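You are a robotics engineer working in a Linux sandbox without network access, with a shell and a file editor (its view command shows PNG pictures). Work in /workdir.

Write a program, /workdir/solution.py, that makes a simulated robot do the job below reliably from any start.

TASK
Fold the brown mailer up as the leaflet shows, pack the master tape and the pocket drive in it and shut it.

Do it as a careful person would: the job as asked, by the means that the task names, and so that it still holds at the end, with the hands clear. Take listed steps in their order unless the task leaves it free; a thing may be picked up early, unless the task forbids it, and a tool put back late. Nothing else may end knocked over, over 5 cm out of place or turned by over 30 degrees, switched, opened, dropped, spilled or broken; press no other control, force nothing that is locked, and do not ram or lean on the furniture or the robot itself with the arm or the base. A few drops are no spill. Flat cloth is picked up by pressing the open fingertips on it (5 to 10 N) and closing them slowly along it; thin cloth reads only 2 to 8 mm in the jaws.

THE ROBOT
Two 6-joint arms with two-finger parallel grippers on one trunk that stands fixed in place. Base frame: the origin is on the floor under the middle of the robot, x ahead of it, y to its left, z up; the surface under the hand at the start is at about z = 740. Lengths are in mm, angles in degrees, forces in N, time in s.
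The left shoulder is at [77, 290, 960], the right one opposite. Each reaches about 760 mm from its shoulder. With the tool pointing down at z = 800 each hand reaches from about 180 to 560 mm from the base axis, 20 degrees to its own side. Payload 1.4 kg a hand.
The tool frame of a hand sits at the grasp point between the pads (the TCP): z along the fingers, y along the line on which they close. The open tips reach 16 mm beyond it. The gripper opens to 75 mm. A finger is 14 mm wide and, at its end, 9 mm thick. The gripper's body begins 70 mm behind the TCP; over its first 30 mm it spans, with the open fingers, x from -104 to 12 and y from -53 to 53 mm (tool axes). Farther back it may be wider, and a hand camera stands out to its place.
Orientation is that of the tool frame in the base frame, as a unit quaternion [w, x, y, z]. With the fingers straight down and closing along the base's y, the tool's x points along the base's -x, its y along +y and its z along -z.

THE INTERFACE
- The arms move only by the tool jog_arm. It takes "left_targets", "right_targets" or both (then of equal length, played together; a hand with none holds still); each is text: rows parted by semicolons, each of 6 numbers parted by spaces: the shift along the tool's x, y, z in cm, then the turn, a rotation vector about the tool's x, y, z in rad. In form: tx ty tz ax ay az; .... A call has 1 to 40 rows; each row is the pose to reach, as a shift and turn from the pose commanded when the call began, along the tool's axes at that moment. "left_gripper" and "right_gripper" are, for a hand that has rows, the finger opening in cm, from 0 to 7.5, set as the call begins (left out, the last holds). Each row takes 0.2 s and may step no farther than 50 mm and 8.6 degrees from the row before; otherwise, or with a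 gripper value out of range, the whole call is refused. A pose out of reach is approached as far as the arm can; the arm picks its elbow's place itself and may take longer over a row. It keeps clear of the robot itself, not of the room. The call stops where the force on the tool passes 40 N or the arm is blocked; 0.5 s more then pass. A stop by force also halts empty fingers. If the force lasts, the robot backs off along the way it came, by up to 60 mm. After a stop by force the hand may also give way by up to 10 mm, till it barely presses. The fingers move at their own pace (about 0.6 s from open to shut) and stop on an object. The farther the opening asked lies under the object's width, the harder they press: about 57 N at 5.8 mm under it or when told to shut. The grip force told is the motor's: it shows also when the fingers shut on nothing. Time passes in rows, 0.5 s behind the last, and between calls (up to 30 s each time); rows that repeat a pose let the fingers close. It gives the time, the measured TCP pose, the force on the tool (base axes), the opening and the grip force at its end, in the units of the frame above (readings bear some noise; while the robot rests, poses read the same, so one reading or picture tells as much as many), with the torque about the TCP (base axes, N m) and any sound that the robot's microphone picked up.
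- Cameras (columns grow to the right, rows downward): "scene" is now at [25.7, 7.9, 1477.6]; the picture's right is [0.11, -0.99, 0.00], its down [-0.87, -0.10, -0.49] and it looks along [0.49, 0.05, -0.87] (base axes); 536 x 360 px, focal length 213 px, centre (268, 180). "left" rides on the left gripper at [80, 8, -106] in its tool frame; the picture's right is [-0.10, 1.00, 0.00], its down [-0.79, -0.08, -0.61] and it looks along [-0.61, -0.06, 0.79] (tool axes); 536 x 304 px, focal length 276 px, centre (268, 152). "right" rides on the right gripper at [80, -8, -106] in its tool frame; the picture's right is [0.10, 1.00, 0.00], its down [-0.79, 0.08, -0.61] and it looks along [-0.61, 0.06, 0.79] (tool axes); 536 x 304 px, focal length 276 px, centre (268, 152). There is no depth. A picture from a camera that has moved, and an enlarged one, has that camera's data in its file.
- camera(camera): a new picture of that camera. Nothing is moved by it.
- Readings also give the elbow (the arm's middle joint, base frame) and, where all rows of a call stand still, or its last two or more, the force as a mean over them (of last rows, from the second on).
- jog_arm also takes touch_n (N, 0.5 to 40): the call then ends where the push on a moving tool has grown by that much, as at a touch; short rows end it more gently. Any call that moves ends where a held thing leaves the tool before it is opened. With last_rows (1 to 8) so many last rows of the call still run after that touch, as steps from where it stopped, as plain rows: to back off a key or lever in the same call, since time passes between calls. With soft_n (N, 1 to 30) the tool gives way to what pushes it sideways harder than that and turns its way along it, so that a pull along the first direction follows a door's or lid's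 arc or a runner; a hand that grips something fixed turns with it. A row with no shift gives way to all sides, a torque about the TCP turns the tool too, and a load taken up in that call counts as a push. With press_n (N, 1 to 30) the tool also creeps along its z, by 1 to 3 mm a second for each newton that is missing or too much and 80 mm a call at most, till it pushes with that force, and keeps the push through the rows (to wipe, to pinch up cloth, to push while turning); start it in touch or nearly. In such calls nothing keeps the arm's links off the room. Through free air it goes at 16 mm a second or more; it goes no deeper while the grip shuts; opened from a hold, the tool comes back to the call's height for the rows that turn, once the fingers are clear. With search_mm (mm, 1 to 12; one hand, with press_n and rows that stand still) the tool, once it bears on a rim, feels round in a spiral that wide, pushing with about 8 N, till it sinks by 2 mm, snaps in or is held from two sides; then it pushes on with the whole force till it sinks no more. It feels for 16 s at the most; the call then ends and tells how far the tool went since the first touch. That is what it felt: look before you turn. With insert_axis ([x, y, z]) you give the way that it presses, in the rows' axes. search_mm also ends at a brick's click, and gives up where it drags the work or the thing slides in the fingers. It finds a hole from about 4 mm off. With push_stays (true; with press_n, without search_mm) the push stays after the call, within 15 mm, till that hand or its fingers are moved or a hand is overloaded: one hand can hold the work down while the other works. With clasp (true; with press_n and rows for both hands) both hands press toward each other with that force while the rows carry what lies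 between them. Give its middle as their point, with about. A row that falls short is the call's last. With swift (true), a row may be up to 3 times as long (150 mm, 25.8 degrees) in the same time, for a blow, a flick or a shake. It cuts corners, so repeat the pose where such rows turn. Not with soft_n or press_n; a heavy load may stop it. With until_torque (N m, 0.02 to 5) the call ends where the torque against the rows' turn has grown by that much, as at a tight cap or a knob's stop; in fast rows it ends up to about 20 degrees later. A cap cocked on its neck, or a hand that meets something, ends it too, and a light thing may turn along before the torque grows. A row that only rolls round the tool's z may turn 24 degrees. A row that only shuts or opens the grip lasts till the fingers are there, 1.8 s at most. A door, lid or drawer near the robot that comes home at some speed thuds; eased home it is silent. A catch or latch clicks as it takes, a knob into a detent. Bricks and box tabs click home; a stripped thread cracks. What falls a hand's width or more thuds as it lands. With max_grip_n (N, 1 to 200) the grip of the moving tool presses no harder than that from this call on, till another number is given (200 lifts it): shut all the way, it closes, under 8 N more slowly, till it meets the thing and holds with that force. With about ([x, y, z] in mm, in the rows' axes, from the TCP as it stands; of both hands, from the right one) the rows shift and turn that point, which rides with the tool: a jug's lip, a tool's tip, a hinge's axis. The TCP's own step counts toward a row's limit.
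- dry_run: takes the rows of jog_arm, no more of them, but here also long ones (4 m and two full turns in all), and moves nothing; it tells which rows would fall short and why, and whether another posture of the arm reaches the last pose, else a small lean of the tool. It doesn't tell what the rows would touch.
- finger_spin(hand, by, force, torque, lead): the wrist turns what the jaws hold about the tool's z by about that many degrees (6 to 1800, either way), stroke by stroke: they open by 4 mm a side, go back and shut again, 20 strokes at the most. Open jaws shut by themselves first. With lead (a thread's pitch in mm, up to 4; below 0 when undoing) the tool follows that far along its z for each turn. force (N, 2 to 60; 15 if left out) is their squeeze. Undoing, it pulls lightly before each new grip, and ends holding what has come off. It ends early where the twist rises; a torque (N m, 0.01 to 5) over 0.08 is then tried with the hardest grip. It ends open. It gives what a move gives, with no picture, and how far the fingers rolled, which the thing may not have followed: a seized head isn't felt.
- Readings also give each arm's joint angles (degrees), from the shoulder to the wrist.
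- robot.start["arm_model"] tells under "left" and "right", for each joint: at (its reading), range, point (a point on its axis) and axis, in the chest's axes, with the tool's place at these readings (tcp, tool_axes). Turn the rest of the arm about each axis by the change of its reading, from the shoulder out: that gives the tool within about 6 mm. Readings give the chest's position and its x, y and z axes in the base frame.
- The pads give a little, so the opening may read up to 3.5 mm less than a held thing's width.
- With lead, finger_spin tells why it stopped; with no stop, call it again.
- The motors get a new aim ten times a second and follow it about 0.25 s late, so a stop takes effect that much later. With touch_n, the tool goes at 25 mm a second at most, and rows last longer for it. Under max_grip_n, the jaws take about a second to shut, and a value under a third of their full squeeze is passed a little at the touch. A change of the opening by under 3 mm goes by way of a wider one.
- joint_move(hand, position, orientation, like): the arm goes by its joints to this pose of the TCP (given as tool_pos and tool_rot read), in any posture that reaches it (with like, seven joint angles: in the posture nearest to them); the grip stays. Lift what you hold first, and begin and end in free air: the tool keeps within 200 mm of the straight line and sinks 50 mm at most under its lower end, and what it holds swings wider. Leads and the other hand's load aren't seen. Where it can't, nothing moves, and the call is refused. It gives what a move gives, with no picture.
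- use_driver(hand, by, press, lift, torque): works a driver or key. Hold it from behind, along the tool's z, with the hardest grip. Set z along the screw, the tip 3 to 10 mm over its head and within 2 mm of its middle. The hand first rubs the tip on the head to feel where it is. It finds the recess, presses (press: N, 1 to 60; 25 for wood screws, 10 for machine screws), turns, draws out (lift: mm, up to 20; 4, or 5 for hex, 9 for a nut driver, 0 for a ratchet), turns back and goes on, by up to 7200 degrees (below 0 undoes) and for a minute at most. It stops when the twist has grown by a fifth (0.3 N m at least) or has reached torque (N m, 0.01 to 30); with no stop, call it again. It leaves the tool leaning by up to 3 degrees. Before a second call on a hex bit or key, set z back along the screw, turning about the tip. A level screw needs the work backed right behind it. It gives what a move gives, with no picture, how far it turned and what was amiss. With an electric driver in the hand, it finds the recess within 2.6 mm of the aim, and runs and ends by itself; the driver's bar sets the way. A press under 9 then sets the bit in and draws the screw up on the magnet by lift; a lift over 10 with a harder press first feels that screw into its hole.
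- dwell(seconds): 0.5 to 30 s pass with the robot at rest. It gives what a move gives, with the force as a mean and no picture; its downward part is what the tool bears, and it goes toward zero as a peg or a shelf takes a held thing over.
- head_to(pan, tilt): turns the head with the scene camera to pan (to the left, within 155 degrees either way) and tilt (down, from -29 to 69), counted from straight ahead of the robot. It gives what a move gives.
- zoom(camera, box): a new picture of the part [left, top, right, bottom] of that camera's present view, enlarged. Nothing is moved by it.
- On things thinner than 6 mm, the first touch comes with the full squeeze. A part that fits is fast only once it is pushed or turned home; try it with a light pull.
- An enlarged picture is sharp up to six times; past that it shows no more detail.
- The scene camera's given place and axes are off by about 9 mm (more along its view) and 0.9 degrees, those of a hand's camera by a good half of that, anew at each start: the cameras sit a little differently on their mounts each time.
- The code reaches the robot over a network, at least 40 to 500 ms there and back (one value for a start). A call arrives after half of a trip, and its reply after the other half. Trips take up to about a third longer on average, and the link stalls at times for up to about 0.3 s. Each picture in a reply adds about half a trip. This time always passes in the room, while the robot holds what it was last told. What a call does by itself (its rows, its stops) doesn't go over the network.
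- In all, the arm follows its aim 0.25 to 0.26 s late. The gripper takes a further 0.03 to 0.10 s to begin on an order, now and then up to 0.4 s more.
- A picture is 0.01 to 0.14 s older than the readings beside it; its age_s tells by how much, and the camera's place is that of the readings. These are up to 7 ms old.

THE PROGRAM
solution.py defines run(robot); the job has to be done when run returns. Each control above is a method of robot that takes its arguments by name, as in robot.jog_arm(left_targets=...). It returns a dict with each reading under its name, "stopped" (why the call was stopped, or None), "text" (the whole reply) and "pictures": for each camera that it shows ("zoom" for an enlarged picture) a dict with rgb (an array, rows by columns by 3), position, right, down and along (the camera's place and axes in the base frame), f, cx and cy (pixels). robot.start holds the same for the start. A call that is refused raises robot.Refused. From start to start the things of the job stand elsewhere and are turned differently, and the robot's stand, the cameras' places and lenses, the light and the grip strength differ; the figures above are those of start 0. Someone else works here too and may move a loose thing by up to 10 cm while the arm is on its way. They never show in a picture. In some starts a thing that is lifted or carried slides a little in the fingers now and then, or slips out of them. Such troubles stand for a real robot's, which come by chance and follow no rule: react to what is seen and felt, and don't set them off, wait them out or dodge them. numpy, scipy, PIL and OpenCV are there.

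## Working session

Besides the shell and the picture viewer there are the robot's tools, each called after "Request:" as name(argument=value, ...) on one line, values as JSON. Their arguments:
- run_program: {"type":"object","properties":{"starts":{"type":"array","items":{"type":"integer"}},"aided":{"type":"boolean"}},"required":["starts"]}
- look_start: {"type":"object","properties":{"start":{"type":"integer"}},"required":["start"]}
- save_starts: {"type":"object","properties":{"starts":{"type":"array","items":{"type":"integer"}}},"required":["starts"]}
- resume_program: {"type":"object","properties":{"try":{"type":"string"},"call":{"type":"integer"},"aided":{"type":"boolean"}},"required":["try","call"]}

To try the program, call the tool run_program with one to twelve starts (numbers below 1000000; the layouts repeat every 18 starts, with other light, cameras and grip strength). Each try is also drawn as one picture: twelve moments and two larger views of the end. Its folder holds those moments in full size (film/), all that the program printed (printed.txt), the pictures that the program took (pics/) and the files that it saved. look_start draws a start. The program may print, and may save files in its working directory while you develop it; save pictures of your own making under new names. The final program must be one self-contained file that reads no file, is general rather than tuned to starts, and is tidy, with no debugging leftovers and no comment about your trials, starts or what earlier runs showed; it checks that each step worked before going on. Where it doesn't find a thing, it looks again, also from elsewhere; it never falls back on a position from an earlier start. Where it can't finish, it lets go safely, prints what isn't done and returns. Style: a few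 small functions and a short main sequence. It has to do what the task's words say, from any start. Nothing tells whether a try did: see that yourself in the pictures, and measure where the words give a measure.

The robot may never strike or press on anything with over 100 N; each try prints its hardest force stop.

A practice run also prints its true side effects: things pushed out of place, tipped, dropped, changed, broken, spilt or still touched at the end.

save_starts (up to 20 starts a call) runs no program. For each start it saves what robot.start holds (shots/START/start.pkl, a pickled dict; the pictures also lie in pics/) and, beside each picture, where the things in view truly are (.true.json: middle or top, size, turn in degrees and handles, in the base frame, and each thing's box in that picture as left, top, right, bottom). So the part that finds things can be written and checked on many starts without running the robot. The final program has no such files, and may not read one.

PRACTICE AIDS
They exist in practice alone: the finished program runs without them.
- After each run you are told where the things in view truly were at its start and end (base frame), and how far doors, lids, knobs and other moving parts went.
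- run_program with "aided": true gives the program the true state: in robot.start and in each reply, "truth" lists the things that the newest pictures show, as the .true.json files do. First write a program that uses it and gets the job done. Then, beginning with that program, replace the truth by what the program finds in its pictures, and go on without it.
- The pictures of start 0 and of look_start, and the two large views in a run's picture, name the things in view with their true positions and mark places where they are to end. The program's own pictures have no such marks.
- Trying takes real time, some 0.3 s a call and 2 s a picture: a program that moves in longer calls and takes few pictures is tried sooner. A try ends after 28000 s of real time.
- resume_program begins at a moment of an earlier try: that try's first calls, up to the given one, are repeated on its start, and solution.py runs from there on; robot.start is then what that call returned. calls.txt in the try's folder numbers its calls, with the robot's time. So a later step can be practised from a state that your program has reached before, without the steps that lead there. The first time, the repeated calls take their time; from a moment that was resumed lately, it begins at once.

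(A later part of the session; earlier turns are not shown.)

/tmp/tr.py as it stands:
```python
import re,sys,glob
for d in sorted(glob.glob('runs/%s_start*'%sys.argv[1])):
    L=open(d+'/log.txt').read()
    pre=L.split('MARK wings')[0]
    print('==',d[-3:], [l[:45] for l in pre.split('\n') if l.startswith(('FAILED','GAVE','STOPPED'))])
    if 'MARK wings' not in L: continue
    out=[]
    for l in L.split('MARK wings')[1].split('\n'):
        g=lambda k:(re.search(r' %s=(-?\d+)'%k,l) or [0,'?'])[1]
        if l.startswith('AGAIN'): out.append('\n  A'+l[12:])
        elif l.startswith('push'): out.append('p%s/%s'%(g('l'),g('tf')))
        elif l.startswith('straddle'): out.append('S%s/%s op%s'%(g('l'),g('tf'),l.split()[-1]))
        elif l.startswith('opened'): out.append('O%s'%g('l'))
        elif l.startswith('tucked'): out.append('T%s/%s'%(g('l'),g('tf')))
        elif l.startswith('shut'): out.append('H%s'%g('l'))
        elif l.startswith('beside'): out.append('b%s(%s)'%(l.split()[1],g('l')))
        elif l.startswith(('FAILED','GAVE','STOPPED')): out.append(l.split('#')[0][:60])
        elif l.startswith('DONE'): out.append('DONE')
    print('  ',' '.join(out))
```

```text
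truly, at the end (base frame, mm): brown mailer middle [376.0, 23.0, 741.0], turned -89.0 degrees; master tape middle [380.0, 27.0, 767.0], turned -90.0 degrees; brown mailer inside top [380.0, 23.0, 743.0], turned -89.0 degrees; brown mailer left wall top middle [375.0, 103.0, 803.0], turned to 85.7 degrees (shut 90.0, open 0.0); green plug middle [373.0, 391.0, 746.0], turned -90.0 degrees; green synth lead middle [278.0, 412.0, 743.0]; brown mailer left front ear middle [347.0, 103.0, 770.0], turned to 89.7 degrees (shut 90.0, open 0.0); brown mailer left outer wall middle [375.0, 107.0, 772.0], turned to 89.6 degrees (shut 90.0, open 0.0); brown mailer left inner wall middle [375.0, 100.0, 773.0], turned to 93.6 degrees (shut 90.0, open 0.0); brown mailer left lid wing middle [378.0, 91.0, 778.0], turned to 101.2 degrees (shut 90.0, open 0.0); brown mailer right wall top middle [377.0, -57.0, 803.0], turned to 81.0 degrees (shut 90.0, open 0.0); brown mailer left back ear middle [404.0, 104.0, 771.0], turned to 89.4 degrees (shut 90.0, open 0.0); green plug middle [373.0, 433.0, 746.0], turned -90.0 degrees; brown mailer right outer wall middle [377.0, -60.0, 772.0], turned to 89.6 degrees (shut 90.0, open 0.0); brown mailer right inner wall middle [377.0, -53.0, 774.0], turned to 98.3 degrees (shut 90.0, open 0.0); brown mailer right lid wing middle [380.0, -45.0, 778.0], turned to 99.0 degrees (shut 90.0, open 0.0)
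truly, parts that move: brown mailer front wall turns from 90 (shut) to 0 (open) degrees: 0 at the start, 0 to 145.5 on the way, 91.2 at the end; brown mailer right lid wing turns from 90 (shut) to 0 (open) degrees: -0 at the start, -0.4 to 172 on the way, 99 at the end; brown mailer left front ear turns from 90 (shut) to 0 (open) degrees: -0 at the start, -20 to 170 on the way, 89.7 at the end; brown mailer right back ear turns from 90 (shut) to 0 (open) degrees: -0 at the start, -0.2 to 145.5 on the way, 89.4 at the end; brown mailer right front ear turns from 90 (shut) to 0 (open) degrees: -0 at the start, -20 to 169.3 on the way, 89.5 at the end; brown mailer left outer wall turns from 90 (shut) to 0 (open) degrees: 0 at the start, 0 to 90.4 on the way, 89.6 at the end; brown mailer right outer wall turns from 90 (shut) to 0 (open) degrees: -0 at the start, -0.1 to 90.4 on the way, 89.6 at the end; brown mailer left wall top turns from 90 (shut) to 0 (open) degrees: 0 at the start, -0.3 to 97.8 on the way, 85.7 at the end

start 226: the program ran to its end; ended at 966 s after 458 calls; force stops 0; side effects: none; picture: runs/063_start226/film.png
truly, at the start (base frame, mm): brown mailer middle [430.0, 68.0, 742.0], turned -70.0 degrees; master tape middle [344.0, -147.0, 748.0], turned 101.0 degrees; brown mailer inside top [434.0, 69.0, 743.0], turned -70.0 degrees; pocket drive middle [567.0, -172.0, 748.0], turned -165.0 degrees; brown mailer right front ear middle [389.0, -56.0, 742.0], turned to -0.0 degrees (shut 90.0, open 0.0); green synth lead middle [378.0, 462.0, 743.0]; red synth lead middle [378.0, 551.0, 743.0]; brown mailer front wall middle [353.0, 40.0, 742.0], turned to -0.0 degrees (shut 90.0, open 0.0); brown mailer right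 wall top middle [480.0, -71.0, 742.0], turned to -0.0 degrees (shut 90.0, open 0.0); brown mailer right outer wall middle [469.0, -40.0, 742.0], turned to -0.0 degrees (shut 90.0, open 0.0); brown mailer right inner wall middle [491.0, -102.0, 742.0], turned to -0.0 degrees (shut 90.0, open 0.0); green plug middle [473.0, 441.0, 746.0], turned -90.0 degrees; green plug middle [473.0, 483.0, 746.0], turned -90.0 degrees; red plug middle [473.0, 530.0, 746.0], turned -90.0 degrees; brown mailer left inner wall middle [369.0, 238.0, 742.0], turned to -0.0 degrees (shut 90.0, open 0.0); brown mailer right back ear middle [541.0, -2.0, 742.0], turned to -0.0 degrees (shut 90.0, open 0.0)
truly, at the end (base frame, mm): brown mailer middle [409.0, 11.0, 741.0], turned -91.0 degrees; brown mailer inside top [413.0, 11.0, 743.0], turned -91.0 degrees; brown mailer left wall top middle [411.0, 91.0, 803.0], turned to 82.9 degrees (shut 90.0, open 0.0); brown mailer left front ear middle [383.0, 92.0, 770.0], turned to 89.5 degrees (shut 90.0, open 0.0); brown mailer left outer wall middle [411.0, 95.0, 772.0], turned to 89.6 degrees (shut 90.0, open 0.0); brown mailer left inner wall middle [411.0, 88.0, 774.0], turned to 96.4 degrees (shut 90.0, open 0.0); brown mailer right wall top middle [408.0, -69.0, 803.0], turned to 80.4 degrees (shut 90.0, open 0.0); brown mailer left lid wing middle [418.0, 79.0, 778.0], turned to 100.1 degrees (shut 90.0, open 0.0); brown mailer left back ear middle [442.0, 91.0, 772.0], turned to 89.4 degrees (shut 90.0, open 0.0); green synth lead middle [378.0, 462.0, 743.0]; brown mailer right outer wall middle [408.0, -72.0, 772.0], turned to 89.6 degrees (shut 90.0, open 0.0); brown mailer right inner wall middle [408.0, -65.0, 774.0], turned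 to 98.8 degrees (shut 90.0, open 0.0); brown mailer right lid wing middle [415.0, -57.0, 778.0], turned to 101.1 degrees (shut 90.0, open 0.0); brown mailer right back ear middle [439.0, -70.0, 772.0], turned to 89.4 degrees (shut 90.0, open 0.0); green plug middle [473.0, 441.0, 746.0], turned -90.0 degrees; brown mailer lid middle [415.0, 11.0, 800.0], turned to 96.7 degrees (shut 90.0, open 0.0)
truly, parts that move: brown mailer right front ear turns from 90 (shut) to 0 (open) degrees: -0 at the start, -19.5 to 168.8 on the way, 89.5 at the end; brown mailer front wall turns from 90 (shut) to 0 (open) degrees: -0 at the start, -0 to 145.3 on the way, 91.2 at the end; brown mailer right wall top turns from 90 (shut) to 0 (open) degrees: -0 at the start, -0.3 to 97.5 on the way, 80.4 at the end; brown mailer right outer wall turns from 90 (shut) to 0 (open) degrees: -0 at the start, -0.1 to 90.4 on the way, 89.6 at the end; brown mailer right inner wall turns from 90 (shut) to 0 (open) degrees: -0 at the start, -0 to 111.7 on the way, 98.8 at the end; brown mailer left inner wall turns from 90 (shut) to 0 (open) degrees: -0 at the start, -0 to 111.9 on the way, 96.4 at the end; brown mailer right back ear turns from 90 (shut) to 0 (open) degrees: -0 at the start, -1 to 150 on the way, 89.4 at the end; brown mailer left wall top turns from 90 (shut) to 0 (open) degrees: -0 at the start, -0 to 97.6 on the way, 82.9 at the end

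start 227: the program ran to its end; ended at 924 s after 459 calls; force stops 0; side effects: none; picture: runs/063_start227/film.png
truly, at the start (base frame, mm): brown mailer middle [358.0, 9.0, 742.0], turned -103.0 degrees; master tape middle [479.0, -209.0, 748.0], turned -95.0 degrees; brown mailer inside top [362.0, 8.0, 743.0], turned -103.0 degrees; pocket drive middle [378.0, -212.0, 750.0], turned 63.0 degrees; brown mailer front wall middle [278.0, 27.0, 742.0], turned to -0.0 degrees (shut 90.0, open 0.0); brown mailer left front ear middle [301.0, 126.0, 742.0], turned to -0.0 degrees (shut 90.0, open 0.0); brown mailer right inner wall middle [319.0, -168.0, 742.0], turned to -0.0 degrees (shut 90.0, open 0.0); brown mailer right front ear middle [257.0, -74.0, 742.0], turned to -0.0 degrees (shut 90.0, open 0.0); brown mailer right wall top middle [326.0, -135.0, 742.0], turned to -0.0 degrees (shut 90.0, open 0.0); brown mailer right outer wall middle [333.0, -102.0, 742.0], turned to 0.0 degrees (shut 90.0, open 0.0); brown mailer left outer wall middle [383.0, 120.0, 742.0], turned to -0.0 degrees (shut 90.0, open 0.0); brown mailer left wall top middle [390.0, 153.0, 742.0], turned to -0.0 degrees (shut 90.0, open 0.0); brown mailer back wall middle [438.0, -9.0, 741.0], turned to 0.0 degrees (shut 90.0, open 0.0); brown mailer right back ear middle [414.0, -109.0, 741.0], turned to 0.0 degrees (shut 90.0, open 0.0); brown mailer left inner wall middle [397.0, 185.0, 742.0], turned to -0.0 degrees (shut 90.0, open 0.0); brown mailer left back ear middle [459.0, 92.0, 741.0], turned to 0.0 degrees (shut 90.0, open 0.0)
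truly, at the end (base frame, mm): brown mailer middle [398.0, 24.0, 741.0], turned -90.0 degrees; brown mailer left wall top middle [398.0, 104.0, 803.0], turned to 83.5 degrees (shut 90.0, open 0.0); brown mailer left front ear middle [369.0, 104.0, 771.0], turned to 89.8 degrees (shut 90.0, open 0.0); brown mailer left outer wall middle [398.0, 107.0, 772.0], turned to 89.6 degrees (shut 90.0, open 0.0); brown mailer left inner wall middle [398.0, 100.0, 774.0], turned to 95.8 degrees (shut 90.0, open 0.0); brown mailer left lid wing middle [399.0, 91.0, 778.0], turned to 101.5 degrees (shut 90.0, open 0.0); brown mailer right wall top middle [398.0, -57.0, 803.0], turned to 80.3 degrees (shut 90.0, open 0.0); brown mailer left back ear middle [426.0, 104.0, 770.0], turned to 89.5 degrees (shut 90.0, open 0.0); green synth lead middle [378.0, 462.0, 743.0]; brown mailer right outer wall middle [398.0, -60.0, 772.0], turned to 89.6 degrees (shut 90.0, open 0.0); brown mailer right inner wall middle [398.0, -53.0, 774.0], turned to 98.9 degrees (shut 90.0, open 0.0); brown mailer right lid wing middle [399.0, -45.0, 778.0], turned to 99.9 degrees (shut 90.0, open 0.0); brown mailer right back ear middle [426.0, -57.0, 770.0], turned to 89.5 degrees (shut 90.0, open 0.0); brown mailer lid middle [398.0, 24.0, 800.0], turned to 91.5 degrees (shut 90.0, open 0.0); green plug middle [473.0, 441.0, 746.0], turned -90.0 degrees; brown mailer front wall middle [346.0, 24.0, 772.0], turned to 89.3 degrees (shut 90.0, open 0.0)
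truly, parts that move: brown mailer front wall turns from 90 (shut) to 0 (open) degrees: -0 at the start, -0 to 144.6 on the way, 89.3 at the end; brown mailer left front ear turns from 90 (shut) to 0 (open) degrees: -0 at the start, -17.7 to 169.3 on the way, 89.8 at the end; brown mailer right inner wall turns from 90 (shut) to 0 (open) degrees: -0 at the start, -0 to 112.6 on the way, 98.9 at the end; brown mailer right front ear turns from 90 (shut) to 0 (open) degrees: -0 at the start, -17.7 to 170.4 on the way, 89.5 at the end; brown mailer right wall top turns from 90 (shut) to 0 (open) degrees: -0 at the start, -0.3 to 96.8 on the way, 80.3 at the end; brown mailer right outer wall turns from 90 (shut) to 0 (open) degrees: 0 at the start, -0.1 to 90.4 on the way, 89.6 at the end; brown mailer left outer wall turns from 90 (shut) to 0 (open) degrees: -0 at the start, -0.1 to 90.4 on the way, 89.6 at the end; brown mailer left wall top turns from 90 (shut) to 0 (open) degrees: -0 at the start, -0 to 97.1 on the way, 83.5 at the end

start 228: the program ran to its end; ended at 939 s after 438 calls; force stops 0; side effects: none; picture: runs/063_start228/film.png
truly, at the start (base frame, mm): brown mailer middle [378.0, 2.0, 741.0], turned -80.0 degrees; master tape middle [363.0, -278.0, 748.0], turned -73.0 degrees; brown mailer inside top [382.0, 3.0, 743.0], turned -80.0 degrees; pocket drive middle [552.0, -222.0, 748.0], turned 9.0 degrees; green synth lead middle [378.0, 412.0, 743.0]; red synth lead middle [378.0, 501.0, 743.0]; green plug middle [473.0, 433.0, 746.0], turned -90.0 degrees; red plug middle [473.0, 480.0, 746.0], turned -90.0 degrees; green plug middle [473.0, 391.0, 746.0], turned -90.0 degrees; red plug middle [473.0, 522.0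, 746.0], turned -90.0 degrees; brown mailer right inner wall middle [410.0, -176.0, 741.0], turned to -0.0 degrees (shut 90.0, open 0.0); brown mailer right front ear middle [317.0, -113.0, 741.0], turned to -0.0 degrees (shut 90.0, open 0.0); white plug middle [474.0, 569.0, 746.0], turned -90.0 degrees; brown mailer right wall top middle [404.0, -143.0, 741.0], turned to -0.0 degrees (shut 90.0, open 0.0); brown mailer right outer wall middle [398.0, -110.0, 741.0], turned to -0.0 degrees (shut 90.0, open 0.0); brown mailer front wall middle [298.0, -12.0, 741.0], turned to 0.0 degrees (shut 90.0, open 0.0)
truly, at the end (base frame, mm): brown mailer middle [384.0, 21.0, 741.0], turned -92.0 degrees; brown mailer inside top [388.0, 21.0, 743.0], turned -92.0 degrees; brown mailer left wall top middle [386.0, 101.0, 803.0], turned to 84.2 degrees (shut 90.0, open 0.0); brown mailer left front ear middle [358.0, 102.0, 770.0], turned to 89.5 degrees (shut 90.0, open 0.0); green synth lead middle [378.0, 412.0, 743.0]; brown mailer left outer wall middle [386.0, 105.0, 772.0], turned to 89.6 degrees (shut 90.0, open 0.0); brown mailer left inner wall middle [386.0, 98.0, 774.0], turned to 95.1 degrees (shut 90.0, open 0.0); brown mailer left lid wing middle [389.0, 89.0, 778.0], turned to 100.9 degrees (shut 90.0, open 0.0); brown mailer right wall top middle [381.0, -59.0, 803.0], turned to 80.9 degrees (shut 90.0, open 0.0); brown mailer left back ear middle [415.0, 100.0, 771.0], turned to 89.4 degrees (shut 90.0, open 0.0); brown mailer right front ear middle [353.0, -58.0, 770.0], turned to 89.5 degrees (shut 90.0, open 0.0); brown mailer right outer wall middle [381.0, -62.0, 772.0], turned to 89.6 degrees (shut 90.0, open 0.0); green plug middle [473.0, 391.0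, 746.0], turned -90.0 degrees; brown mailer right inner wall middle [381.0, -55.0, 774.0], turned to 98.4 degrees (shut 90.0, open 0.0); brown mailer right lid wing middle [385.0, -47.0, 778.0], turned to 100.7 degrees (shut 90.0, open 0.0); brown mailer right back ear middle [411.0, -60.0, 771.0], turned to 89.4 degrees (shut 90.0, open 0.0)
truly, parts that move: brown mailer right inner wall turns from 90 (shut) to 0 (open) degrees: -0 at the start, -0.2 to 111.4 on the way, 98.4 at the end; brown mailer right front ear turns from 90 (shut) to 0 (open) degrees: -0 at the start, -20.1 to 170.1 on the way, 89.5 at the end; brown mailer right wall top turns from 90 (shut) to 0 (open) degrees: -0 at the start, -0.5 to 98.2 on the way, 80.9 at the end; brown mailer right outer wall turns from 90 (shut) to 0 (open) degrees: -0 at the start, -0.1 to 90.4 on the way, 89.6 at the end; brown mailer front wall turns from 90 (shut) to 0 (open) degrees: 0 at the start, 0 to 145.5 on the way, 91.3 at the end; brown mailer left inner wall turns from 90 (shut) to 0 (open) degrees: -0 at the start, -0 to 111.2 on the way, 95.1 at the end; brown mailer left wall top turns from 90 (shut) to 0 (open) degrees: -0 at the start, -0 to 97.8 on the way, 84.2 at the end; brown mailer left outer wall turns from 90 (shut) to 0 (open) degrees: -0 at the start, -0 to 90.4 on the way, 89.6 at the end

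start 229: the program ran to its end; ended at 1076 s after 437 calls; force stops 0; side effects: none; picture: runs/063_start229/film.png
truly, at the start (base frame, mm): brown mailer middle [320.0, -25.0, 741.0], turned -101.0 degrees; master tape middle [331.0, -332.0, 748.0], turned -162.0 degrees; brown mailer inside top [324.0, -26.0, 743.0], turned -101.0 degrees; pocket drive middle [508.0, -202.0, 750.0], turned 137.0 degrees; brown mailer left front ear middle [260.0, 91.0, 741.0], turned to -0.0 degrees (shut 90.0, open 0.0); brown mailer front wall middle [240.0, -10.0, 741.0], turned to 0.0 degrees (shut 90.0, open 0.0); brown mailer left outer wall middle [341.0, 87.0, 741.0], turned to -0.0 degrees (shut 90.0, open 0.0); brown mailer left wall top middle [348.0, 120.0, 741.0], turned to 0.0 degrees (shut 90.0, open 0.0); brown mailer left inner wall middle [354.0, 153.0, 741.0], turned to 0.0 degrees (shut 90.0, open 0.0); brown mailer left back ear middle [418.0, 61.0, 741.0], turned to 0.0 degrees (shut 90.0, open 0.0); brown mailer back wall middle [401.0, -40.0, 742.0], turned to 0.0 degrees (shut 90.0, open 0.0); brown mailer right front ear middle [222.0, -110.0, 741.0], turned to -0.0 degrees (shut 90.0, open 0.0); brown mailer right outer wall middle [299.0, -137.0, 741.0], turned to -0.0 degrees (shut 90.0, open 0.0); brown mailer right inner wall middle [286.0, -202.0, 741.0], turned to -0.0 degrees (shut 90.0, open 0.0); brown mailer right wall top middle [292.0, -170.0, 741.0], turned to -0.0 degrees (shut 90.0, open 0.0); brown mailer right back ear middle [380.0, -141.0, 742.0], turned to -0.0 degrees (shut 90.0, open 0.0)
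truly, at the end (base frame, mm): brown mailer middle [387.0, 17.0, 741.0], turned -92.0 degrees; pocket drive middle [394.0, 21.0, 768.0], turned -92.0 degrees; brown mailer left wall top middle [390.0, 98.0, 803.0], turned to 85.7 degrees (shut 90.0, open 0.0); brown mailer left front ear middle [361.0, 99.0, 771.0], turned to 89.7 degrees (shut 90.0, open 0.0); brown mailer left outer wall middle [390.0, 101.0, 772.0], turned to 89.6 degrees (shut 90.0, open 0.0); brown mailer left inner wall middle [390.0, 94.0, 773.0], turned to 93.6 degrees (shut 90.0, open 0.0); brown mailer left lid wing middle [392.0, 85.0, 778.0], turned to 102.0 degrees (shut 90.0, open 0.0); brown mailer right wall top middle [383.0, -63.0, 803.0], turned to 81.2 degrees (shut 90.0, open 0.0); brown mailer left back ear middle [419.0, 96.0, 770.0], turned to 89.5 degrees (shut 90.0, open 0.0); green synth lead middle [328.0, 462.0, 743.0]; brown mailer right outer wall middle [383.0, -66.0, 772.0], turned to 89.6 degrees (shut 90.0, open 0.0); brown mailer right inner wall middle [383.0, -59.0, 774.0], turned to 98.0 degrees (shut 90.0, open 0.0); green plug middle [423.0, 441.0, 746.0], turned -90.0 degrees; brown mailer right lid wing middle [386.0, -51.0, 778.0], turned to 99.3 degrees (shut 90.0, open 0.0); brown mailer right back ear middle [412.0, -64.0, 770.0], turned to 89.5 degrees (shut 90.0, open 0.0); brown mailer lid middle [388.0, 17.0, 800.0], turned to 92.3 degrees (shut 90.0, open 0.0)
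truly, parts that move: brown mailer left front ear turns from 90 (shut) to 0 (open) degrees: -0 at the start, -20.6 to 170 on the way, 89.7 at the end; brown mailer front wall turns from 90 (shut) to 0 (open) degrees: 0 at the start, 0 to 145.7 on the way, 90.1 at the end; brown mailer left outer wall turns from 90 (shut) to 0 (open) degrees: -0 at the start, -0 to 90.4 on the way, 89.6 at the end; brown mailer left wall top turns from 90 (shut) to 0 (open) degrees: 0 at the start, 0 to 98 on the way, 85.7 at the end; brown mailer left inner wall turns from 90 (shut) to 0 (open) degrees: 0 at the start, 0 to 111.8 on the way, 93.6 at the end; brown mailer left back ear turns from 90 (shut) to 0 (open) degrees: 0 at the start, -1.6 to 152.2 on the way, 89.5 at the end; brown mailer back wall turns from 90 (shut) to 0 (open) degrees: 0 at the start, 0 to 91.4 on the way, 90.4 at the end; brown mailer right front ear turns from 90 (shut) to 0 (open) degrees: -0 at the start, -20.6 to 169.9 on the way, 89.5 at the end

start 232: the program ran to its end; ended at 971 s after 472 calls; force stops 0; side effects: none; picture: runs/063_start232/film.png
truly, at the start (base frame, mm): brown mailer middle [254.0, -24.0, 742.0], turned -53.0 degrees; master tape middle [483.0, -112.0, 748.0], turned -152.0 degrees; brown mailer inside top [257.0, -22.0, 743.0], turned -53.0 degrees; pocket drive middle [316.0, -208.0, 750.0], turned 95.0 degrees; brown mailer back wall middle [319.0, 25.0, 742.0], turned to -0.0 degrees (shut 90.0, open 0.0); brown mailer lid middle [383.0, 74.0, 742.0], turned to 0.0 degrees (shut 90.0, open 0.0); brown mailer left lid wing middle [326.0, 149.0, 742.0], turned to 0.0 degrees (shut 90.0, open 0.0); brown mailer left back ear middle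 [256.0, 106.0, 742.0], turned to 0.0 degrees (shut 90.0, open 0.0); brown mailer tuck flap middle [444.0, 120.0, 741.0], turned to 0.0 degrees (shut 90.0, open 0.0); brown mailer right inner wall middle [363.0, -168.0, 741.0], turned to 0.0 degrees (shut 90.0, open 0.0); brown mailer left outer wall middle [185.0, 67.0, 742.0], turned to -0.0 degrees (shut 90.0, open 0.0); brown mailer right lid wing middle [440.0, -1.0, 742.0], turned to -0.0 degrees (shut 90.0, open 0.0); brown mailer right wall top middle [343.0, -142.0, 741.0], turned to 0.0 degrees (shut 90.0, open 0.0); brown mailer right back ear middle [380.0, -57.0, 742.0], turned to -0.0 degrees (shut 90.0, open 0.0); brown mailer right front ear middle [252.0, -155.0, 742.0], turned to -0.0 degrees (shut 90.0, open 0.0); brown mailer right outer wall middle [323.0, -115.0, 742.0], turned to -0.0 degrees (shut 90.0, open 0.0)
truly, at the end (base frame, mm): brown mailer middle [384.0, 26.0, 741.0], turned -91.0 degrees; master tape middle [390.0, 33.0, 751.0], turned -92.0 degrees; brown mailer left wall top middle [385.0, 106.0, 803.0], turned to 85.3 degrees (shut 90.0, open 0.0); brown mailer left outer wall middle [385.0, 110.0, 772.0], turned to 89.6 degrees (shut 90.0, open 0.0); brown mailer left inner wall middle [385.0, 103.0, 773.0], turned to 94.0 degrees (shut 90.0, open 0.0); brown mailer left lid wing middle [386.0, 94.0, 778.0], turned to 101.0 degrees (shut 90.0, open 0.0); green plug middle [323.0, 441.0, 746.0], turned -90.0 degrees; brown mailer left back ear middle [413.0, 106.0, 770.0], turned to 89.5 degrees (shut 90.0, open 0.0); brown mailer right wall top middle [383.0, -54.0, 803.0], turned to 80.8 degrees (shut 90.0, open 0.0); brown mailer right outer wall middle [383.0, -57.0,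 772.0], turned to 89.6 degrees (shut 90.0, open 0.0); green plug middle [323.0, 483.0, 746.0], turned -90.0 degrees; green synth lead middle [228.0, 462.0, 743.0]; brown mailer right inner wall middle [383.0, -50.0, 774.0], turned to 98.4 degrees (shut 90.0, open 0.0); brown mailer right lid wing middle [385.0, -42.0, 778.0], turned to 99.5 degrees (shut 90.0, open 0.0); brown mailer right back ear middle [412.0, -54.0, 770.0], turned to 89.5 degrees (shut 90.0, open 0.0); brown mailer lid middle [385.0, 26.0, 800.0], turned to 91.6 degrees (shut 90.0, open 0.0)
truly, parts that move: brown mailer back wall turns from 90 (shut) to 0 (open) degrees: -0 at the start, -0.9 to 91.8 on the way, 91.1 at the end; brown mailer lid turns from 90 (shut) to 0 (open) degrees: 0 at the start, -38.9 to 91.6 on the way, 91.6 at the end; brown mailer left lid wing turns from 90 (shut) to 0 (open) degrees: 0 at the start, -23.9 to 172 on the way, 101 at the end; brown mailer left back ear turns from 90 (shut) to 0 (open) degrees: 0 at the start, -1.4 to 152.1 on the way, 89.5 at the end; brown mailer tuck flap turns from 90 (shut) to 0 (open) degrees: 0 at the start, -0.8 to 120.1 on the way, 87.9 at the end; brown mailer right inner wall turns from 90 (shut) to 0 (open) degrees: 0 at the start, -0.1 to 111.6 on the way, 98.4 at the end; brown mailer left outer wall turns from 90 (shut) to 0 (open) degrees: -0 at the start, -0.1 to 90.4 on the way, 89.6 at the end; brown mailer right lid wing turns from 90 (shut) to 0 (open) degrees: -0 at the start, -0.8 to 169.9 on the way, 99.5 at the end

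start 233: the program ran to its end; ended at 969 s after 465 calls; force stops 0; side effects: none; picture: runs/063_start233/film.png
truly, at the start (base frame, mm): brown mailer middle [397.0, 154.0, 741.0], turned -116.0 degrees; master tape middle [545.0, -265.0, 748.0], turned -12.0 degrees; brown mailer inside top [400.0, 152.0, 743.0], turned -116.0 degrees; pocket drive middle [508.0, -141.0, 748.0], turned -53.0 degrees; green synth lead middle [378.0, 512.0, 743.0]; red synth lead middle [378.0, 601.0, 743.0]; green plug middle [473.0, 491.0, 746.0], turned -90.0 degrees; green plug middle [473.0, 533.0, 746.0], turned -90.0 degrees; brown mailer right inner wall middle [317.0, -8.0, 741.0], turned to -0.0 degrees (shut 90.0, open 0.0); brown mailer left front ear middle [370.0, 282.0, 741.0], turned to -0.0 degrees (shut 90.0, open 0.0); red plug middle [473.0, 580.0, 746.0], turned -90.0 degrees; brown mailer right wall top middle [331.0, 22.0, 741.0], turned to -0.0 degrees (shut 90.0, open 0.0); red plug middle [473.0, 622.0, 746.0], turned -90.0 degrees; brown mailer right outer wall middle [346.0, 52.0, 741.0], turned to -0.0 degrees (shut 90.0, open 0.0); brown mailer left inner wall middle [477.0, 316.0, 741.0], turned to -0.0 degrees (shut 90.0, open 0.0); brown mailer right back ear middle [424.0, 27.0, 741.0], turned to 0.0 degrees (shut 90.0, open 0.0)
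truly, at the end (base frame, mm): brown mailer middle [386.0, 22.0, 741.0], turned -92.0 degrees; brown mailer inside top [390.0, 21.0, 743.0], turned -92.0 degrees; brown mailer left wall top middle [388.0, 102.0, 802.0], turned to 94.1 degrees (shut 90.0, open 0.0); brown mailer left front ear middle [359.0, 102.0, 771.0], turned to 89.4 degrees (shut 90.0, open 0.0); brown mailer left outer wall middle [388.0, 105.0, 772.0], turned to 89.6 degrees (shut 90.0, open 0.0); brown mailer left inner wall middle [388.0, 98.0, 772.0], turned to 85.2 degrees (shut 90.0, open 0.0); brown mailer right wall top middle [384.0, -59.0, 803.0], turned to 79.1 degrees (shut 90.0, open 0.0); brown mailer left lid wing middle [389.0, 90.0, 778.0], turned to 100.2 degrees (shut 90.0, open 0.0); brown mailer left back ear middle [416.0, 101.0, 770.0], turned to 89.5 degrees (shut 90.0, open 0.0); brown mailer right front ear middle [354.0, -58.0, 771.0], turned to 89.5 degrees (shut 90.0, open 0.0); brown mailer right outer wall middle [384.0, -62.0, 772.0], turned to 89.6 degrees (shut 90.0, open 0.0); brown mailer right inner wall middle [384.0, -55.0, 774.0], turned to 100.1 degrees (shut 90.0, open 0.0); brown mailer right lid wing middle [385.0, -46.0, 778.0], turned to 100.8 degrees (shut 90.0, open 0.0); brown mailer right back ear middle [412.0, -59.0, 770.0], turned to 89.5 degrees (shut 90.0, open 0.0); brown mailer lid middle [386.0, 21.0, 800.0], turned to 91.5 degrees (shut 90.0, open 0.0); brown mailer front wall middle [334.0, 23.0, 772.0], turned to 89.3 degrees (shut 90.0, open 0.0)
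truly, parts that move: brown mailer right inner wall turns from 90 (shut) to 0 (open) degrees: -0 at the start, -0 to 111.9 on the way, 100.1 at the end; brown mailer left front ear turns from 90 (shut) to 0 (open) degrees: -0 at the start, -22.1 to 169.6 on the way, 89.4 at the end; brown mailer right wall top turns from 90 (shut) to 0 (open) degrees: -0 at the start, -0.3 to 95.3 on the way, 79.1 at the end; brown mailer right outer wall turns from 90 (shut) to 0 (open) degrees: -0 at the start, -0.1 to 90.6 on the way, 89.6 at the end; brown mailer left inner wall turns from 90 (shut) to 0 (open) degrees: -0 at the start, -0 to 112 on the way, 85.2 at the end; brown mailer right back ear turns from 90 (shut) to 0 (open) degrees: 0 at the start, -0.3 to 142.5 on the way, 89.5 at the end; brown mailer front wall turns from 90 (shut) to 0 (open) degrees: 0 at the start, 0 to 146.3 on the way, 89.3 at the end; brown mailer left outer wall turns from 90 (shut) to 0 (open) degrees: -0 at the start, -0 to 90.6 on the way, 89.6 at the end
```

```bash
cd /workdir; sed -i "s/        elif l.startswith('push')/        elif l.startswith('stop '): out.append('| stop%s'%g('l'))\n        elif l.startswith('STOPPED') and 'held' in l: pass\n        elif l.startswith('push')/; s/'H%s'%g('l')/'H%s+%s fw%s'%(g('bw'),g('l'),g('fw'))/; s/'T%s\/%s'%(g('l'),g('tf'))/'T%s+%s\/%s'%(g('bw'),g('l'),g('tf'))/; s/('FAILED','GAVE','STOPPED'))\])/('FAILED','GAVE'))])/" /tmp/tr.py; python3 /tmp/tr.py 063 | cut -c1-520
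```

```text
== 216 []
   p4/103 p5/116 S4/116 op34.5 FAILED test  b20(18) O-18 | stop-18 p-13/104 p-13/116 S-16/116 op32.0 T87+96/83 b96(96) H88+95 fw91 b92(95) DONE
== 218 []
   p4/107 p4/116 S6/116 op37.2 FAILED test  b44(43) O-6 | stop-4 p2/104 p3/116 S16/116 op36.4 T86+85/90 b92(85) H88+94 fw91 b92(94) DONE
== 219 ['FAILED a move was stopped #63 t=157 box [387 ', 'FAILED a pose is out of reach of the right ha', 'FAILED a pose is out of reach of the right ha', 'FAILED a pose is out of reach of the right ha', 'FAILED a pose is out of reach of the right ha']
   p4/106 p5/115 S4/116 op37.8 FAILED test  b92(19) H90+18 fw89 b92(18) DONE
== 221 []
   p4/108 p6/116 S6/116 op35.5 FAILED test  b64(63) H91+91 fw87 b92(91) H91+92 fw90 b92(92) DONE
== 222 []
   p4/104 p4/115 S5/116 op36.7 FAILED test  b88(84) H90+93 fw91 b92(93) DONE
== 224 []
   p9/88 p10/113 S6/116 op34.0 FAILED test  b40(39) O1 | stop-0 p5/104 p7/116 S20/116 op36.9 T89+94/86 b92(94) H89+93 fw91 b92(93) DONE
== 226 []
   p4/106 p4/116 S6/116 op37.8 FAILED test  b44(42) O4 | stop2 p8/94 p8/98 S20/116 op34.6 T86+88/88 b96(88) H86+97 fw91 b92(97) DONE
== 227 []
   p3/109 p4/116 S6/116 op36.5 FAILED test  b40(40) O2 | stop1 p4/109 p8/116 S20/116 op38.2 T89+93/86 b92(93) H91+92 fw89 b92(92) DONE
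== 228 []
   p5/104 p6/116 S6/116 op36.8 FAILED test  b44(39) O-5 | stop-3 p2/105 p8/116 S23/116 op40.1 T87+95/84 b92(95) H89+94 fw91 b92(94) DONE
== 229 []
   p5/104 p6/115 S5/116 op35.7 FAILED test  b44(40) O4 | stop3 p9/104 p13/116 S20/116 op38.3 T91+92/88 b96(92) H90+92 fw90 b92(92) DONE
== 232 []
   p4/105 p6/116 S6/116 op37.1 FAILED test  b40(38) O1 | stop-1 p3/108 p6/116 S14/116 op39.6 T91+91/88 b92(91) H91+92 fw89 b92(92) DONE
== 233 ['FAILED the pocket drive is not in the fingers']
   p4/108 p4/116 S5/116 op41.4 FAILED test  b20(19) O-9 | stop-10 p-8/112 p-8/116 S-5/116 op43.5 T91+91/88 b92(91) H91+92 fw89 b92(92) DONE
```

```bash
cd /workdir; ls; ls src; wc -l src/*
```

```text
dev
loc
pics
runs
shots
solution.py
src
start0
a_core.py
b_model.py
c_see.py
d_table.py
m_job.py
n_step.py
o_place.py
o_things.py
p_fold.py
p_lid.py
x_dev.py
z_main.py
  278 src/a_core.py
  100 src/b_model.py
  160 src/c_see.py
  118 src/d_table.py
  280 src/m_job.py
   74 src/n_step.py
   97 src/o_place.py
  211 src/o_things.py
  284 src/p_fold.py
  218 src/p_lid.py
  115 src/x_dev.py
   24 src/z_main.py
 1959 total
```

```bash
cd /workdir; ls runs/063_start219; grep -n "" runs/063_start219/printed.txt | tail -50 | cut -c1-220
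```

```text
calls.txt
film
film.png
item036.pkl
item045.pkl
item054.pkl
item325.pkl
item327.pkl
item329.pkl
item332.pkl
item344.pkl
item345.pkl
item347.pkl
item355.pkl
item357.pkl
item360.pkl
item370.pkl
item372.pkl
item375.pkl
item385.pkl
item387.pkl
item390.pkl
item400.pkl
item402.pkl
item405.pkl
item415.pkl
item417.pkl
item420.pkl
item432.pkl
log.txt
look034.pkl
look034.png
look043.pkl
look043.png
look052.pkl
look052.png
look061.pkl
look061.png
look062.pkl
look062.png
look068.pkl
look068.png
look074.pkl
look074.png
look080.pkl
look080.png
look081.pkl
look081.png
look087.pkl
look087.png
look098.pkl
look098.png
look108.pkl
look108.png
look112.pkl
look112.png
look119.pkl
look119.png
look126.pkl
look126.png
look138.pkl
look138.png
look151.pkl
look151.png
look170.pkl
look170.png
look183.pkl
look183.png
look202.pkl
look202.png
look215.pkl
look215.png
look221.pkl
look221.png
look229.pkl
look229.png
look253.pkl
look253.png
look266.pkl
look266.png
look276.pkl
look276.png
look283.pkl
look283.png
look310.pkl
look310.png
look323.pkl
look323.png
look343.pkl
look343.png
look354.pkl
look354.png
look369.pkl
look369.png
look384.pkl
look384.png
look399.pkl
look399.png
look414.pkl
look414.png
look431.pkl
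look431.png
look445.pkl
look445.png
look452.pkl
look452.png
look464.pkl
look464.png
look477.pkl
look477.png
look483.pkl
look483.png
look500.pkl
look500.png
look513.pkl
look513.png
look519.pkl
look519.png
look533.pkl
look533.png
look546.pkl
look546.png
look559.pkl
look559.png
look563.pkl
look563.png
look564.pkl
look564.png
look574.pkl
look574.png
look575.pkl
look575.png
look579.pkl
look579.png
look580.pkl
look580.png
look582.pkl
look582.png
look583.pkl
look583.png
marks.pkl
pics
printed.txt
replies.txt
scene034.pkl
solution.py
table.pkl
```

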